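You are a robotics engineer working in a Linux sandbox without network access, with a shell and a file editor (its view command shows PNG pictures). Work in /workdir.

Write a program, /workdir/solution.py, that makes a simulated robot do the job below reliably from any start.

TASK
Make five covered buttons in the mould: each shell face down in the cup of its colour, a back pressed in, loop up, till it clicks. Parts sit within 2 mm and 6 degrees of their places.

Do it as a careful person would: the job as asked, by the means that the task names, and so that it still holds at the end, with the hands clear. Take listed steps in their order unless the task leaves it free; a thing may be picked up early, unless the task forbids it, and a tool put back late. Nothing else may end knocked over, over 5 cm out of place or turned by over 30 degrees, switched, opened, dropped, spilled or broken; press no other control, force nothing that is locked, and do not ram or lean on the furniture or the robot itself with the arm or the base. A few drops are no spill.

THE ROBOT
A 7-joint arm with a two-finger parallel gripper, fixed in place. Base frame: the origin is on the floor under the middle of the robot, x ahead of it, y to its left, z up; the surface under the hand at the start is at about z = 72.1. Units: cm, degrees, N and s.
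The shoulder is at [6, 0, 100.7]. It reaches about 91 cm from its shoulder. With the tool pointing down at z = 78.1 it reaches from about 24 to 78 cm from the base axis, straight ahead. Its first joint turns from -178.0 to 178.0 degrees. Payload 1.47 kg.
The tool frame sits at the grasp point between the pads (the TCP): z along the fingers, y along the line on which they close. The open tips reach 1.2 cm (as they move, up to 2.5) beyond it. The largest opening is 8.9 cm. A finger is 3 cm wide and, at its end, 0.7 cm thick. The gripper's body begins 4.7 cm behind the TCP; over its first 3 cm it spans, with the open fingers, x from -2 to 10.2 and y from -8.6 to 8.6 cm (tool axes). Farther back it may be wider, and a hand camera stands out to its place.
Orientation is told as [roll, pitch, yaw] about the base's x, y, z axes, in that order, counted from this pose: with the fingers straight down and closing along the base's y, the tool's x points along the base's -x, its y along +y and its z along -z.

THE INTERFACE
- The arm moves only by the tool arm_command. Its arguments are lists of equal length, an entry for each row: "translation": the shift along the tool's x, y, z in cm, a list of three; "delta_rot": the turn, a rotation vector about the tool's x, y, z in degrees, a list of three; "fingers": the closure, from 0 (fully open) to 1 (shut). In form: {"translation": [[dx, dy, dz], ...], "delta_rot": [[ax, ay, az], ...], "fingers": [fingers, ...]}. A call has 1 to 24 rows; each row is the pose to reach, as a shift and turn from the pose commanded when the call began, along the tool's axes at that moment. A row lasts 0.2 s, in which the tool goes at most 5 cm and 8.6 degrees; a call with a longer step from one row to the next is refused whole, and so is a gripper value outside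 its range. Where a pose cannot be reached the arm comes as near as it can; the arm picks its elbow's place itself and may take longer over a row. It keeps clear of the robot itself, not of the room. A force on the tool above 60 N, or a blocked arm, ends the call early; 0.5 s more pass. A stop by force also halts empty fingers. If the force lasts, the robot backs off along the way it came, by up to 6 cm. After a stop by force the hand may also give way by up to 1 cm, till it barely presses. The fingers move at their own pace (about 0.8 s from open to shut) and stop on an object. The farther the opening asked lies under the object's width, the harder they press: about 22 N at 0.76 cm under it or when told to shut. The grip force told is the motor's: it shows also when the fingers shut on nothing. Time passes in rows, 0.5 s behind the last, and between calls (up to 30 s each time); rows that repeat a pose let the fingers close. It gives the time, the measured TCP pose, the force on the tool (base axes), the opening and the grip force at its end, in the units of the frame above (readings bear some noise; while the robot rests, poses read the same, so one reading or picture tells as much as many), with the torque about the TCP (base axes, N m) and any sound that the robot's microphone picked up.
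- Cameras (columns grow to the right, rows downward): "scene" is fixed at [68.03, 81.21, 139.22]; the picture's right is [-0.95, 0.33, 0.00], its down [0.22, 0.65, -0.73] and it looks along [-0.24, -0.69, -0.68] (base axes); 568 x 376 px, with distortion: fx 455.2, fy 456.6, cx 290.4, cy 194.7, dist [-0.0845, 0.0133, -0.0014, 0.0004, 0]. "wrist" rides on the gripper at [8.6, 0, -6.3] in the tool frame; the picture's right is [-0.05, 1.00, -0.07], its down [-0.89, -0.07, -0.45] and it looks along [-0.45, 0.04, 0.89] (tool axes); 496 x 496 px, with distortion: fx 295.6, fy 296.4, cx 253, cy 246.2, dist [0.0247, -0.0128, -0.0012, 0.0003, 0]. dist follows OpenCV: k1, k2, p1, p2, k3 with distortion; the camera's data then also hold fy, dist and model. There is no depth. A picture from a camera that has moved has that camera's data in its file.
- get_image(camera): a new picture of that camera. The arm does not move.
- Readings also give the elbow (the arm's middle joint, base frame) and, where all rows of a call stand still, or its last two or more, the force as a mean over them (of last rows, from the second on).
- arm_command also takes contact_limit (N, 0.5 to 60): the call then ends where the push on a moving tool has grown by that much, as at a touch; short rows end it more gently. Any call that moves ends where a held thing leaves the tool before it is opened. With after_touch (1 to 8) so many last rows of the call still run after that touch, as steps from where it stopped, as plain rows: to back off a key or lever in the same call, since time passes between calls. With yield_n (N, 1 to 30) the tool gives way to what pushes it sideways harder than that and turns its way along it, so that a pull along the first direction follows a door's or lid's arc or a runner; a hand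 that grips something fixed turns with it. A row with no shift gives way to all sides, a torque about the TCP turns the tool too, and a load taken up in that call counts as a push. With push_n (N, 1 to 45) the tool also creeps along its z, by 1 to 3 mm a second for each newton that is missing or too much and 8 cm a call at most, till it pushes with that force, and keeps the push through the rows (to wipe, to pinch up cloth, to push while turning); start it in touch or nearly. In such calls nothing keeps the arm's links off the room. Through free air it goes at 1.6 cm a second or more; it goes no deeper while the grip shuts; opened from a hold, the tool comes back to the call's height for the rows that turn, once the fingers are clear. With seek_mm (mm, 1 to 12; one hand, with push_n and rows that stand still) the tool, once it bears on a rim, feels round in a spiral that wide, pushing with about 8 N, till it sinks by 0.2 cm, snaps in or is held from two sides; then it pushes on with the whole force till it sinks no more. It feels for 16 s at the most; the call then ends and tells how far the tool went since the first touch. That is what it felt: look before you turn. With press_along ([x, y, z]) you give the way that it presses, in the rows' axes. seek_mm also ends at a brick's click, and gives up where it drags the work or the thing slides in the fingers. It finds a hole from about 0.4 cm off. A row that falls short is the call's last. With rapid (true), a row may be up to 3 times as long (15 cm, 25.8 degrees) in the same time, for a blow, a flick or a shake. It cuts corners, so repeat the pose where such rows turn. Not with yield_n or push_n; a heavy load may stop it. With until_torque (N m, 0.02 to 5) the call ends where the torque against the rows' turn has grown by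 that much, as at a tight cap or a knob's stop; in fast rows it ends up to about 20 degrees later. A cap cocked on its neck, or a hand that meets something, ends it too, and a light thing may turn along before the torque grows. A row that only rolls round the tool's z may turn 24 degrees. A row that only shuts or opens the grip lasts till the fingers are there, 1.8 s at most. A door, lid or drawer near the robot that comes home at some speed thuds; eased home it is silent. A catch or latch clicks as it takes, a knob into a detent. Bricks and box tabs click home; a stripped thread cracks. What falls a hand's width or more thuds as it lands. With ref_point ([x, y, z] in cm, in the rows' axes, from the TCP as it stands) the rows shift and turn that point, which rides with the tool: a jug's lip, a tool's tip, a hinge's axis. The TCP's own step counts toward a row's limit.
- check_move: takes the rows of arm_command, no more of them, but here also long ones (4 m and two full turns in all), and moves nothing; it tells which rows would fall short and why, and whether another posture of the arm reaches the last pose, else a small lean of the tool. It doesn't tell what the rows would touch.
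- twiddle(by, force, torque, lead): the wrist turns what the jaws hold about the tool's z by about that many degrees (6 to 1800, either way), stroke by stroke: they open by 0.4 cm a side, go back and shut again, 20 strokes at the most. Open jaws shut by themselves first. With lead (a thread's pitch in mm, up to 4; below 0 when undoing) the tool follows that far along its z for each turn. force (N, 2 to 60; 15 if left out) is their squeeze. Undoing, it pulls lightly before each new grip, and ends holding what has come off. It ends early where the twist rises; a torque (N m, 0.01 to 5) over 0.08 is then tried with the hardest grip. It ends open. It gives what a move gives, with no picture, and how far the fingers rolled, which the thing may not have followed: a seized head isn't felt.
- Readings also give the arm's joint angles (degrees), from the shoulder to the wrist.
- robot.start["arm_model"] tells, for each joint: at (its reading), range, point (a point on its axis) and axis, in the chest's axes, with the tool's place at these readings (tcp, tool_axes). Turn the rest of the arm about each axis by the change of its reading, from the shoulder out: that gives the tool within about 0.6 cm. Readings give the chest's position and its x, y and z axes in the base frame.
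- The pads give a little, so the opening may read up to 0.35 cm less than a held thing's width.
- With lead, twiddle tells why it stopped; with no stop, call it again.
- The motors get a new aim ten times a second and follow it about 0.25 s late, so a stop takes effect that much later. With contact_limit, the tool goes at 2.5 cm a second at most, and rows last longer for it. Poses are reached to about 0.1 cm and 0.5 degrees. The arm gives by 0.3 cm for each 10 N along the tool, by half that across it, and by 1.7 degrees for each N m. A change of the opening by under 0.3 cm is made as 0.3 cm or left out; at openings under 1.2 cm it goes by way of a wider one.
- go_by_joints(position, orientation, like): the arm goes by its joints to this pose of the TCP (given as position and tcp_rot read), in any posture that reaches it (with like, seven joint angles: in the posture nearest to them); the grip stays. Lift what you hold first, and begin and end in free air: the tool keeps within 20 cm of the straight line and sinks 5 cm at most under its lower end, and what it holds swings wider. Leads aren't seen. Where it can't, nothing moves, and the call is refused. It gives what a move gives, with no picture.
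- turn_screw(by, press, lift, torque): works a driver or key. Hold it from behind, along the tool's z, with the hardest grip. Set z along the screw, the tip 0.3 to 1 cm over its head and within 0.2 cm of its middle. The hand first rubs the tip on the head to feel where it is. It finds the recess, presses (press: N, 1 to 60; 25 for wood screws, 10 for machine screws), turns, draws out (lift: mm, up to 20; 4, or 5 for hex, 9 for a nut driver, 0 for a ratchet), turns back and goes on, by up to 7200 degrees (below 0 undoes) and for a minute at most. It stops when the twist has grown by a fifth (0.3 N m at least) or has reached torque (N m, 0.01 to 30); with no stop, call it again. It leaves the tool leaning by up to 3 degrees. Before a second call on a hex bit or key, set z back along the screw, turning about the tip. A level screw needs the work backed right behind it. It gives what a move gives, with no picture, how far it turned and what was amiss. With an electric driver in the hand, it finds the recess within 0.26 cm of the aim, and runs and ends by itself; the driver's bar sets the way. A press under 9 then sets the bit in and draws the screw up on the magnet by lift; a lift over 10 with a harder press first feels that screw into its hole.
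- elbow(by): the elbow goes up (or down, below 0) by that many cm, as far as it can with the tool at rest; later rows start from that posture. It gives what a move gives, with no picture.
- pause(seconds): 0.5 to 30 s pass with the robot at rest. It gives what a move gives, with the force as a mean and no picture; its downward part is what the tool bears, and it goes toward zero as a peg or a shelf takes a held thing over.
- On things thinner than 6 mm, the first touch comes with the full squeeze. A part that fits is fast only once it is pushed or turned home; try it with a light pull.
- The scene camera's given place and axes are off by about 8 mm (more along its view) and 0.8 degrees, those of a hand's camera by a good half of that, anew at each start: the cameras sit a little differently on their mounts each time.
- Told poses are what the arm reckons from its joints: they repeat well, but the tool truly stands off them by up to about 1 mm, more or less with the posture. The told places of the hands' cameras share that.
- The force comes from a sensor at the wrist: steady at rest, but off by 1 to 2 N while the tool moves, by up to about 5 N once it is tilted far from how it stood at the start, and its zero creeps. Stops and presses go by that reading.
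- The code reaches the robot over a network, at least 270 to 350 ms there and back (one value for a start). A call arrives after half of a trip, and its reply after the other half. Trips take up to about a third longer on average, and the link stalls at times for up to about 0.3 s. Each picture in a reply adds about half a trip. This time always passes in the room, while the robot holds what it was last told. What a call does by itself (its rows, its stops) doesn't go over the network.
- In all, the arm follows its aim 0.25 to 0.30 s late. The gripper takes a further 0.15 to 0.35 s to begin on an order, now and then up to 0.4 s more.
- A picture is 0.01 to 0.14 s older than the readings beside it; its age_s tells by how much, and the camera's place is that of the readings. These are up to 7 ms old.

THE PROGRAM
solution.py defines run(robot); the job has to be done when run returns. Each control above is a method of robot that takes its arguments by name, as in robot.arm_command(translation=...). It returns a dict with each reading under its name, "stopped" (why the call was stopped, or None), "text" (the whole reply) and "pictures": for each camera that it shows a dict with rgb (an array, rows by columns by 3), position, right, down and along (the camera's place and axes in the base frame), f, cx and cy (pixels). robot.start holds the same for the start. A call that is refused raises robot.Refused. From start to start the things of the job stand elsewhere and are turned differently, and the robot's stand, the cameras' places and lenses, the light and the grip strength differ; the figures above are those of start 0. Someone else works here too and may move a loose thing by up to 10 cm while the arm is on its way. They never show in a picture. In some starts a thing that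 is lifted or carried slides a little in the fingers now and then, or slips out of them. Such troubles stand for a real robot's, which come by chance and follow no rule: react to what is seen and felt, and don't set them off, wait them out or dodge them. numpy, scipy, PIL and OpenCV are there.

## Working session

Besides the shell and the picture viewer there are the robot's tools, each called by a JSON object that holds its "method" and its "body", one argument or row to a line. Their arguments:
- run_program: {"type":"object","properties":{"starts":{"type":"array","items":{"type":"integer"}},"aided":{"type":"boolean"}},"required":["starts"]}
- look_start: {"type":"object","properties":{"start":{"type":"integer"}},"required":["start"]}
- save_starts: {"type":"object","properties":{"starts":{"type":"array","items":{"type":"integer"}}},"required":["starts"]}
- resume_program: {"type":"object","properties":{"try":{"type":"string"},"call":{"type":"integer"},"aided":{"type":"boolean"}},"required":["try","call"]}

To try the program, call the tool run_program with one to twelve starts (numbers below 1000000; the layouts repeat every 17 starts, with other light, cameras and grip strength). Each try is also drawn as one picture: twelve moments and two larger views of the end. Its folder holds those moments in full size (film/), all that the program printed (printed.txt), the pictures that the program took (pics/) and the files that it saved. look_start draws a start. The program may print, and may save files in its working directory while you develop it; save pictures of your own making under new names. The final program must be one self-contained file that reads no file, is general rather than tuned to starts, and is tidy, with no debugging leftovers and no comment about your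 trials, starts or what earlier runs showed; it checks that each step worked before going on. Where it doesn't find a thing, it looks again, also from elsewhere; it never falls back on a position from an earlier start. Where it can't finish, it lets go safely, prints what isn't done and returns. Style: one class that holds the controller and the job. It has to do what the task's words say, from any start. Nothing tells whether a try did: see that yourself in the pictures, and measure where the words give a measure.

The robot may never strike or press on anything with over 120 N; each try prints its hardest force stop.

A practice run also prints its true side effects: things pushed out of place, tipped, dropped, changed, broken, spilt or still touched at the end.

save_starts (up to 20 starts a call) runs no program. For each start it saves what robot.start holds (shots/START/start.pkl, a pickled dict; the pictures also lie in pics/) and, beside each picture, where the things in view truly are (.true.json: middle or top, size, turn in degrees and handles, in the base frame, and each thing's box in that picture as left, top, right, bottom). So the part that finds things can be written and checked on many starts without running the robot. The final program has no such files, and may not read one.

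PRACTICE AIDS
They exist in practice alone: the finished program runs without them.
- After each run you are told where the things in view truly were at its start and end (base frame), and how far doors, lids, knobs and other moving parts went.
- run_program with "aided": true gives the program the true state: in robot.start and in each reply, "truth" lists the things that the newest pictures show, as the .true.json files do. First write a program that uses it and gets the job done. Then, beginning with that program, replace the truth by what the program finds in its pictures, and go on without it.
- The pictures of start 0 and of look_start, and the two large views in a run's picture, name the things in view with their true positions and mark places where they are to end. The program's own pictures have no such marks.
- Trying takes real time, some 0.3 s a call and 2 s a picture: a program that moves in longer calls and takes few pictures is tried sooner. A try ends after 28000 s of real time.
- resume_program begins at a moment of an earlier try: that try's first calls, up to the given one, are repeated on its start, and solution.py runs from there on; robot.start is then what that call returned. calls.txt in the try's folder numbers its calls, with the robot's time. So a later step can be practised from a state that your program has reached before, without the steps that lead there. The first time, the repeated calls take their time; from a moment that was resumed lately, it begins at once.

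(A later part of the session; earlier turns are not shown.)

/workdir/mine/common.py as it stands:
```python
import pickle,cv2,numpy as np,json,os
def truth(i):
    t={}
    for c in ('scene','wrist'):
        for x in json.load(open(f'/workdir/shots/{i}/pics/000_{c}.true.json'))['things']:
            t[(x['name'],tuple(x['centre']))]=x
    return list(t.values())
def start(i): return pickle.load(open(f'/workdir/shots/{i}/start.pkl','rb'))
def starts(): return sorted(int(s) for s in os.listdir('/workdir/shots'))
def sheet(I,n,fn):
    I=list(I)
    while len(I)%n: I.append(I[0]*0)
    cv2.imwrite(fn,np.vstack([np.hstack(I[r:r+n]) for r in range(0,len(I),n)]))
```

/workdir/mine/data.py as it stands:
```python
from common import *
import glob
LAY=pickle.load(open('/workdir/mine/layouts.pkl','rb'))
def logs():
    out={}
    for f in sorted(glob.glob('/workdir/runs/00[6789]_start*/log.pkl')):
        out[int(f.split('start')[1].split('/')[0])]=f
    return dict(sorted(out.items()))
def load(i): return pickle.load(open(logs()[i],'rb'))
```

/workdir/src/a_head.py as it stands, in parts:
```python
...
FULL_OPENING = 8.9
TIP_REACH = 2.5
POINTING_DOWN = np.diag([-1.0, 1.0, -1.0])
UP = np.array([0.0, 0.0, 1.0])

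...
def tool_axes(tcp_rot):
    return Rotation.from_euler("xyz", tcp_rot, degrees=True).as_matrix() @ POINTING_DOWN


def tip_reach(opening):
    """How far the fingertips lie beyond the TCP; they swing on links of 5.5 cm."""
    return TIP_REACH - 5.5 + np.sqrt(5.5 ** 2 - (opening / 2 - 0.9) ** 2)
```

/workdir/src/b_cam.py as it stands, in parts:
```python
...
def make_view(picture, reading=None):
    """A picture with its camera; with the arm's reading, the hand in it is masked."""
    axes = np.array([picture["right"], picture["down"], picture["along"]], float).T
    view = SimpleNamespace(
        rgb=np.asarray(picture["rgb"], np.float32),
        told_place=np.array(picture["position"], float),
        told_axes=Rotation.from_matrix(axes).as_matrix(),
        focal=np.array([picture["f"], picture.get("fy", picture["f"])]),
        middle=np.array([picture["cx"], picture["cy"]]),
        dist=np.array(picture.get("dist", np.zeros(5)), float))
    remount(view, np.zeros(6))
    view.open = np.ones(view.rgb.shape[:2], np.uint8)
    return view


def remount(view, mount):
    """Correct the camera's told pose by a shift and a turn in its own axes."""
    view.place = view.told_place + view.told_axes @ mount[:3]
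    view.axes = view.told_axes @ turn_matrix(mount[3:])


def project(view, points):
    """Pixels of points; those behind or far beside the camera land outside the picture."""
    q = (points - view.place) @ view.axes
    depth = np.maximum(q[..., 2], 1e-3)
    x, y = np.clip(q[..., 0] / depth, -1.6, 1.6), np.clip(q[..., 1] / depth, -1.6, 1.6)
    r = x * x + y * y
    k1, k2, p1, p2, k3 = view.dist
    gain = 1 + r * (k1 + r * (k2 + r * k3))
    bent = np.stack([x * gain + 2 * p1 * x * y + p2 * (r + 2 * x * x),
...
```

View /workdir/mine/s.png

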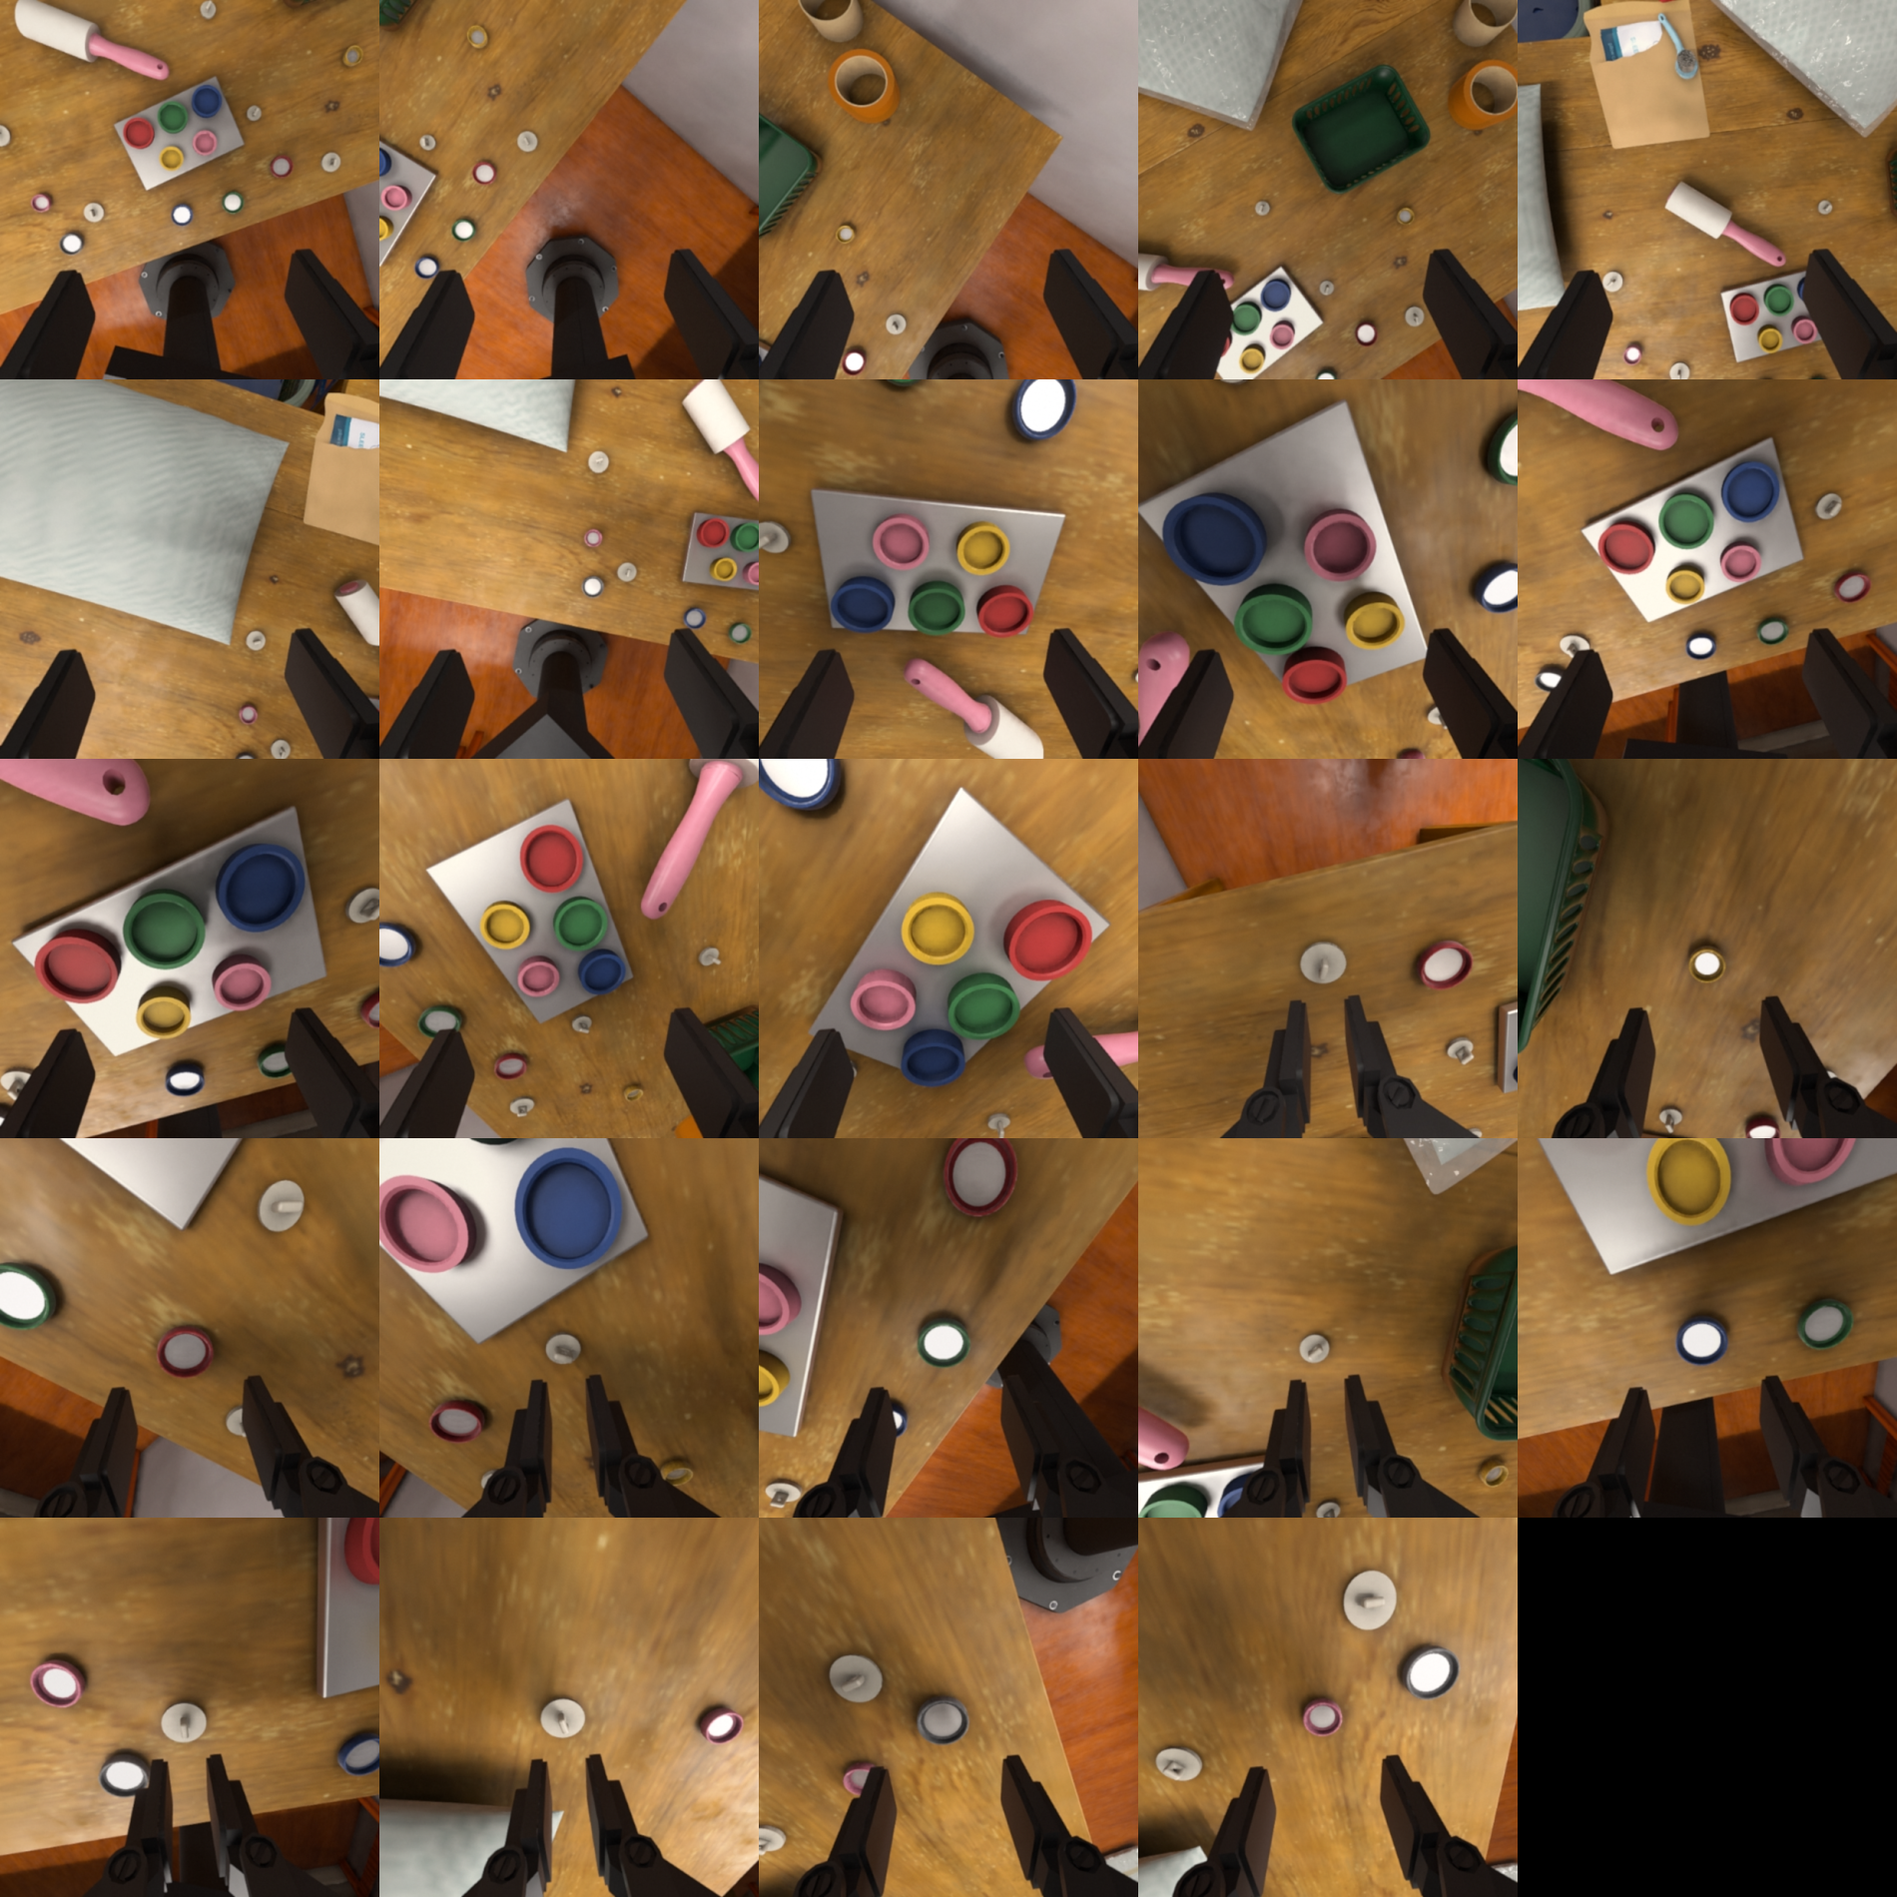

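{"method": "run_program", "body": {
  "starts": [14,15,16],
  "aided": true
}}

```text
start 14: the program ran to its end; ended at 115 s after 54 calls; force stops 0; side effects: none; picture: runs/008_start14/film.png
truly, at the start (base frame, cm): red button shell middle [50.0, 65.2, 73.0], turned -119.0 degrees; green button shell middle [30.8, 52.6, 73.0], turned 109.0 degrees; blue button shell middle [20.5, 54.9, 73.0], turned -142.0 degrees; yellow button shell middle [32.1, 67.7, 73.0], turned -46.0 degrees; pink button shell middle [43.4, 17.9, 73.0], turned 80.0 degrees; large button back middle [56.4, 40.0, 73.2], turned -139.0 degrees; large button back middle [49.9, 25.3, 73.2], turned -116.0 degrees; large button back middle [34.1, 29.4, 73.2], turned -98.0 degrees; small button back middle [27.5, 43.3, 73.2], turned 50.0 degrees; small button back middle [59.1, 8.6, 73.2], turned 71.0 degrees
truly, at the end (base frame, cm): red button shell middle [50.0, 65.2, 73.0], turned -119.0 degrees; green button shell middle [30.8, 52.6, 73.0], turned 109.0 degrees; blue button shell middle [20.5, 54.9, 73.0], turned -142.0 degrees; yellow button shell middle [32.1, 67.7, 73.0], turned -46.0 degrees; pink button shell middle [43.4, 17.9, 73.0], turned 80.0 degrees; large button back middle [56.4, 40.0, 73.2], turned -139.0 degrees; large button back middle [49.9, 25.3, 73.2], turned -116.0 degrees; large button back middle [34.1, 29.4, 73.2], turned -98.0 degrees; small button back middle [27.5, 43.3, 73.2], turned 50.0 degrees; small button back middle [59.1, 8.6, 73.2], turned 71.0 degrees; grey button shell middle [20.0, 47.5, 73.0], turned 95.0 degrees; lint roller middle [46.4, 54.8, 83.3], turned 178.0 degrees; button mould middle [41.6, 38.2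, 73.7], turned -28.0 degrees
[47.7, -15.6, 1.5, 130.2, 0.5, 45.5, -0.4]
[29.6, -15.9, -11.5, 130.4, -4.8, 45.2, 3.5]
[23.8, 31.6, -14.7, 75.9, 10.9, 45.8, -5.8]
[41.1, 30.9, -5.4, 76.3, 4.0, 45.1, -2.3]
[60.2, 30.8, 1.3, 76.3, -0.8, 45.1, 0.3]
[77.5, 31.2, 10.7, 76.2, -7.8, 45.4, 4.2]
[72.9, -15.8, 7.7, 130.3, 3.4, 45.3, -2.3]
small button back [59.1  8.6 78.1  7.4  0.   0. ] [7.2, 24.9, 2.2, 112.2, -1.4, 42.8, -6.2]
pink button shell [  43.4   17.9   78.  -122.9    0.     0. ] [6.6, 6.4, 18.8, 140.0, -3.7, 34.0, 125.9]
large button back [49.9 25.3 78.1 20.5  0.   0. ] [22.1, 20.3, 8.1, 119.5, -4.3, 40.6, -17.6]
large button back [56.4 40.  97.4  5.7  0.   0. ] [33.2, 37.6, 8.9, 59.3, -5.5, 83.7, -3.0]
large button back [ 34.1  29.4  78.5 -14.8   0.    0. ] [30.8, 4.1, 15.3, 141.5, -1.5, 34.6, 15.9]
red button shell [50.  65.2 97.4 38.3 24.   0. ] [47.4, 50.4, 18.8, 47.9, -16.8, 59.4, -32.3]
small button back [27.5 43.3 79.4 56.3  0.   0. ] [37.6, 16.9, 26.6, 124.2, -11.4, 41.3, -48.1]
green button shell [30.8 52.6 97.4 31.1  0.   0. ] [41.4, 23.5, 29.9, 84.1, -12.1, 75.5, -23.3]
yellow button shell [32.1 67.7 79.9 28.2  4.   0. ] [58.6, 62.7, 23.5, 48.1, -22.3, 68.4, -20.2]
grey button shell [ 20.   47.5  79.1 -65.7   0.    0. ] [52.3, 18.5, 21.9, 121.8, -10.2, 41.6, 73.2]
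blue button shell [ 20.5  54.9  77.4 -29.    0.    0. ] [57.2, 32.4, 20.4, 103.8, -14.8, 46.4, 38.7]

start 15: the program ran to its end; ended at 119 s after 57 calls; force stops 0; side effects: none; picture: runs/008_start15/film.png
truly, at the start (base frame, cm): red button shell middle [61.7, 21.5, 72.4], turned -34.0 degrees; green button shell middle [35.5, 34.1, 72.4], turned -46.0 degrees; blue button shell middle [38.1, 39.7, 72.4], turned 163.0 degrees; yellow button shell middle [66.5, 16.8, 72.4], turned 152.0 degrees; pink button shell middle [44.7, 15.7, 72.4], turned -28.0 degrees; large button back middle [64.2, 26.7, 72.7], turned 73.0 degrees; large button back middle [40.7, 20.4, 72.7], turned -33.0 degrees; large button back middle [33.9, 26.3, 72.7], turned -42.0 degrees; small button back middle [28.6, 51.8, 72.7], turned -92.0 degrees; small button back middle [35.9, 46.1, 72.7], turned -177.0 degrees; button mould middle [50.1, 30.9, 73.1], turned -26.0 degrees; lint roller middle [48.3, 45.8, 74.5], turned 141.0 degrees; grey button shell middle [24.9, 37.6, 72.4], turned 87.0 degrees; small green basket middle [86.7, 14.3, 74.8], turned 92.0 degrees
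truly, at the end (base frame, cm): red button shell middle [61.7, 21.5, 72.4], turned -34.0 degrees; green button shell middle [35.5, 34.1, 72.4], turned -46.0 degrees; blue button shell middle [38.1, 39.7, 72.4], turned 163.0 degrees; yellow button shell middle [66.5, 16.8, 72.4], turned 152.0 degrees; pink button shell middle [44.7, 15.7, 72.4], turned -28.0 degrees; large button back middle [64.2, 26.7, 72.7], turned 73.0 degrees; large button back middle [40.7, 20.4, 72.7], turned -33.0 degrees; large button back middle [33.9, 26.3, 72.7], turned -42.0 degrees; small button back middle [28.6, 51.8, 72.7], turned -92.0 degrees; small button back middle [35.9, 46.1, 72.7], turned -177.0 degrees; lint roller middle [48.3, 45.8, 74.5], turned 141.0 degrees; grey button shell middle [24.9, 37.6, 72.4], turned 87.0 degrees; button mould middle [50.1, 30.9, 73.1], turned -26.0 degrees; bare quilted pillow middle [23.3, 87.3, 76.8]
[16.8, -16.2, 16.7, 130.2, 6.8, 45.5, -5.1]
[0.3, -15.5, 2.5, 130.1, 0.8, 45.5, -0.6]
[-1.6, 30.9, 0.7, 76.1, -0.3, 45.0, 0.2]
[16.9, 31.1, 8.2, 76.1, -6.3, 45.3, 3.4]
[35.6, 31.9, 15.8, 75.6, -12.1, 46.0, 6.6]
[54.2, 32.8, 23.3, 75.8, -17.3, 46.3, 9.1]
[41.1, -17.3, 23.5, 130.6, 10.7, 45.4, -8.1]
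yellow button shell [  66.5   16.8   78.5 -127.4    0.     0. ] [20.0, 40.5, -5.7, 85.8, 4.5, 54.2, 124.7]
red button shell [61.7 21.5 78.5  5.6  0.   0. ] [6.8, 35.6, 17.1, 95.8, -12.6, 50.4, 2.1]
pink button shell [ 44.7  15.7  78.5 -79.6   0.    0. ] [7.9, 6.0, 14.1, 139.3, -2.6, 35.0, 81.4]
large button back [ 64.2  26.7  77.7 -98.4   0.    0. ] [15.9, 44.3, 12.0, 81.5, -10.1, 55.3, 104.2]
large button back [ 40.7  20.4  77.3 112.9   0.    0. ] [-14.4, 7.3, 44.1, 142.7, -9.7, 32.4, -105.8]
large button back [ 33.9  26.3  77.  122.7   0.    0. ] [-8.9, 4.4, 51.5, 146.7, -6.4, 30.5, -117.9]
green button shell [ 35.5  34.1  77.5 -88.4   0.    0. ] [-63.7, -33.1, 111.5, 129.6, 44.5, 46.5, 56.6]
blue button shell [ 38.1  39.7  77.1 136.7   0.    0. ] [-94.0, -27.1, 143.4, 117.8, 23.5, 42.4, -153.0]
small button back [35.9 46.1 77.7 73.9  0.   0. ] [-85.5, -35.3, 138.0, 107.8, 30.6, 48.8, -94.1]
grey button shell [24.9 37.6 77.  22.2  0.   0. ] [-57.4, -16.5, 122.1, 138.2, 24.5, 35.1, -40.3]
small button back [  28.6   51.8   78.6 -127.1    0.     0. ] [-68.7, -43.5, 126.0, 102.3, 42.0, 56.7, 100.8]

start 16: the program ran to its end; ended at 120 s after 54 calls; force stops 0; side effects: none; picture: runs/008_start16/film.png
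truly, at the start (base frame, cm): red button shell middle [31.4, 53.7, 73.3], turned -126.0 degrees; green button shell middle [62.8, 50.9, 73.3], turned 163.0 degrees; blue button shell middle [60.7, 34.5, 73.3], turned -153.0 degrees; yellow button shell middle [32.3, 39.9, 73.3], turned 107.0 degrees; pink button shell middle [45.3, 32.8, 73.3], turned 27.0 degrees; large button back middle [41.9, 27.8, 73.6], turned 13.0 degrees; large button back middle [51.7, 32.2, 73.6], turned -12.0 degrees; large button back middle [18.2, 56.7, 73.6], turned 40.0 degrees; small button back middle [62.0, 24.0, 73.6], turned -66.0 degrees; small button back middle [38.4, 57.3, 73.6], turned -86.0 degrees; button mould middle [45.5, 45.8, 74.0], turned -36.0 degrees; small green basket middle [79.6, 35.9, 76.0], turned 100.0 degrees; grey button shell middle [20.9, 51.2, 73.3], turned 96.0 degrees; lint roller middle [40.9, 66.0, 84.0], turned 157.0 degrees
truly, at the end (base frame, cm): red button shell middle [31.4, 53.7, 73.3], turned -126.0 degrees; green button shell middle [62.8, 50.9, 73.3], turned 163.0 degrees; blue button shell middle [60.7, 34.5, 73.3], turned -153.0 degrees; yellow button shell middle [32.3, 39.9, 73.3], turned 107.0 degrees; pink button shell middle [45.3, 32.8, 73.3], turned 27.0 degrees; large button back middle [41.9, 27.8, 73.6], turned 13.0 degrees; large button back middle [51.7, 32.2, 73.6], turned -12.0 degrees; large button back middle [18.2, 56.7, 73.6], turned 40.0 degrees; small button back middle [62.0, 24.0, 73.6], turned -66.0 degrees; small button back middle [38.4, 57.3, 73.6], turned -86.0 degrees; grey button shell middle [20.9, 51.2, 73.3], turned 96.0 degrees; lint roller middle [40.9, 66.0, 84.0], turned 157.0 degrees; button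 mould middle [45.5, 45.8, 74.0], turned -36.0 degrees
[33.8, -16.0, 14.2, 130.0, 6.2, 45.8, -4.7]
[16.6, -15.6, 0.4, 130.4, 0.6, 45.2, -0.3]
[13.4, 31.0, -0.4, 75.9, 0.6, 45.2, -0.6]
[31.6, 30.9, 7.6, 76.4, -5.6, 45.0, 3.1]
[49.7, 31.7, 15.7, 75.9, -11.5, 45.6, 6.1]
[68.5, 32.8, 23.3, 75.8, -17.4, 46.4, 9.2]
[58.6, -16.8, 20.8, 130.3, 9.0, 45.4, -6.5]
small button back [ 62.   24.   77.9 -86.7   0.    0. ] [11.9, 38.0, 13.8, 92.4, -10.8, 50.7, 93.4]
blue button shell [ 60.7  34.5  78.8 -58.2   0.    0. ] [17.3, 46.0, 21.2, 78.7, -17.6, 58.5, 67.8]
large button back [51.7 32.2 78.2 32.9  0.   0. ] [6.6, 32.6, 32.2, 105.8, -22.7, 47.8, -18.1]
large button back [41.9 27.8 79.4 61.   0.   0. ] [-1.0, 13.6, 39.0, 130.7, -13.6, 39.6, -50.8]
pink button shell [45.3 32.8 77.9 43.8  0.   0. ] [3.3, 26.8, 38.5, 117.4, -23.9, 43.6, -27.1]
green button shell [62.8 50.9 80.3 34.2 12.   0. ] [28.5, 66.1, 32.4, 46.2, -33.1, 62.1, -22.9]
yellow button shell [32.3 39.9 79.5 55.5  0.   0. ] [6.1, 22.3, 52.0, 124.8, -25.3, 44.0, -37.3]
small button back [ 38.4  57.3  97.8 147.4   0.    0. ] [38.2, 51.5, 53.5, 47.8, -39.2, 94.3, -133.2]
red button shell [31.4 53.7 97.8 11.1  0.   0. ] [34.5, 29.4, 41.7, 78.7, -19.4, 79.3, 0.1]
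grey button shell [  20.9   51.2   77.9 -141.5    0.     0. ] [45.6, 28.0, 30.4, 112.6, -19.8, 44.3, 155.2]
large button back [  18.2   56.7   79.8 -132.     0.     0. ] [50.7, 34.9, 32.2, 99.3, -22.6, 52.4, 146.4]
```

```bash
cd /workdir/mine && cp ../solution.py collect.py && python3 -c "
from data import *
I=[]
for k in (3,14,12,5):
    d=load(k)
    I+=[g['pictures']['wrist']['rgb'][:,:,::-1] for t,r,g in [d['log'][i] for i in (0,3,4,5,6)]]
sheet([cv2.resize(i,(380,380),interpolation=cv2.INTER_AREA) for i in I],5,'s.png')
"
```

```text
(no output)
```

View /workdir/mine/s.png

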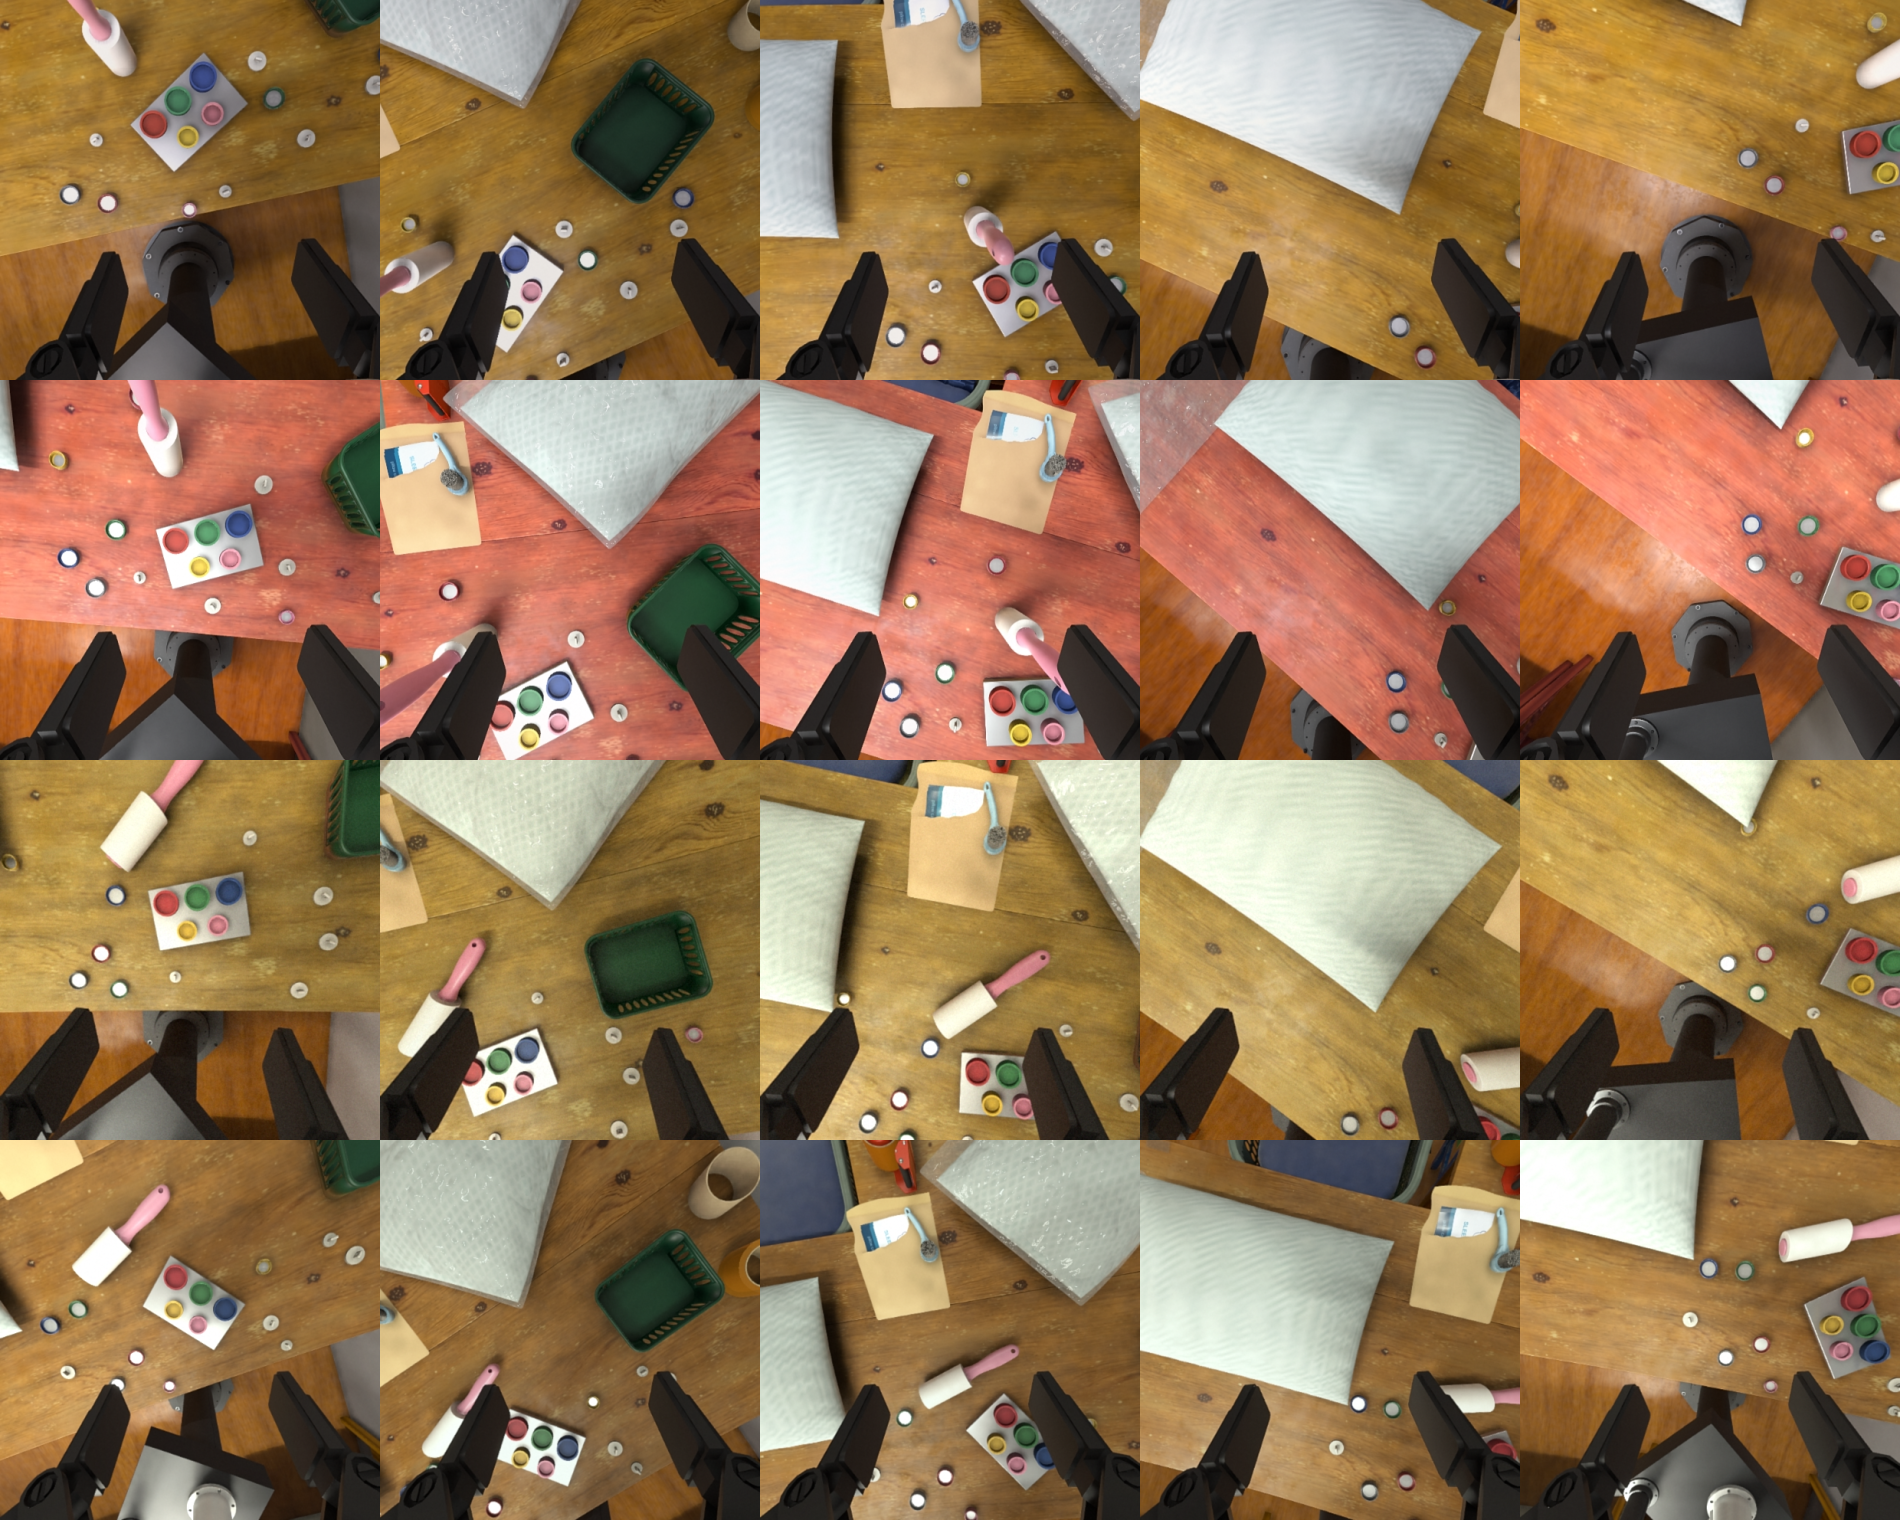

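```bash
cd /workdir && python3 - <<'E'
import re
s=open('src/b_cam.py').read()
s=s.replace('''    view.open = np.ones(view.rgb.shape[:2], np.uint8)
    return view
''','''    view.open = np.ones(view.rgb.shape[:2], np.uint8)
    if reading is not None:
        view.tcp, view.tool = np.array(reading["position"], float), tool_axes(reading["tcp_rot"])
        view.opening = max(reading["gripper_width"], 0.0)
        mask_fingers(view, 0.5)
    return view


def mask_fingers(view, margin):
    """Mark where the fingers hide the scene."""
    view.open[:] = 1
    for side in (-1, 1):
        for lower, upper in zip(FINGER_SECTIONS, FINGER_SECTIONS[1:]):
            corners = [[x * (half + margin), side * (view.opening / 2 + y), tip_reach(view.opening) + margin - back]
                       for back, half, thick in (lower, upper) for x in (-1, 1) for y in (-margin, thick + margin)]
            pixels = project(view, view.tcp + np.array(corners) @ view.tool.T)
            cv2.fillConvexPoly(view.open, cv2.convexHull(np.rint(pixels).astype(np.int32)), 0)
''')
open('src/b_cam.py','w').write(s)
s=open('src/a_head.py').read()
s=s.replace('''TIP_REACH = 2.5
''','''TIP_REACH = 2.5
FINGER_SECTIONS = ((0.0, 1.3, 0.65), (1.5, 1.5, 0.95), (4.0, 1.5, 1.4), (5.0, 1.6, 2.4), (8.0, 1.8, 5.0))  # behind the tip, half width, thickness
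''')
open('src/a_head.py','w').write(s)
E
cat > mk.sh <<'E'
cd /workdir; cat src/[a-l]_*.py > mine/S.py
E
sh mk.sh; cd mine; python3 -c "
from data import *
from S import *
I=[]
for k in (0,3,14,12,5):
    d=load(k)
    for i in (0,-1,-2,-4):
        t,r,g=d['log'][i]; v=make_view(g['pictures']['wrist'],r); im=v.rgb[:,:,::-1].astype(np.uint8).copy()
        im=(255*(im/255.)**.6).astype(np.uint8)
        cv2.drawContours(im,cv2.findContours(1-v.open,cv2.RETR_LIST,cv2.CHAIN_APPROX_NONE)[0],-1,(0,255,0),1)
        mask_fingers(v,0)
        cv2.drawContours(im,cv2.findContours(1-v.open,cv2.RETR_LIST,cv2.CHAIN_APPROX_NONE)[0],-1,(255,255,0),1)
        I.append(im[200:])
sheet(I,4,'s.png')
"
```

```text
(no output)
```

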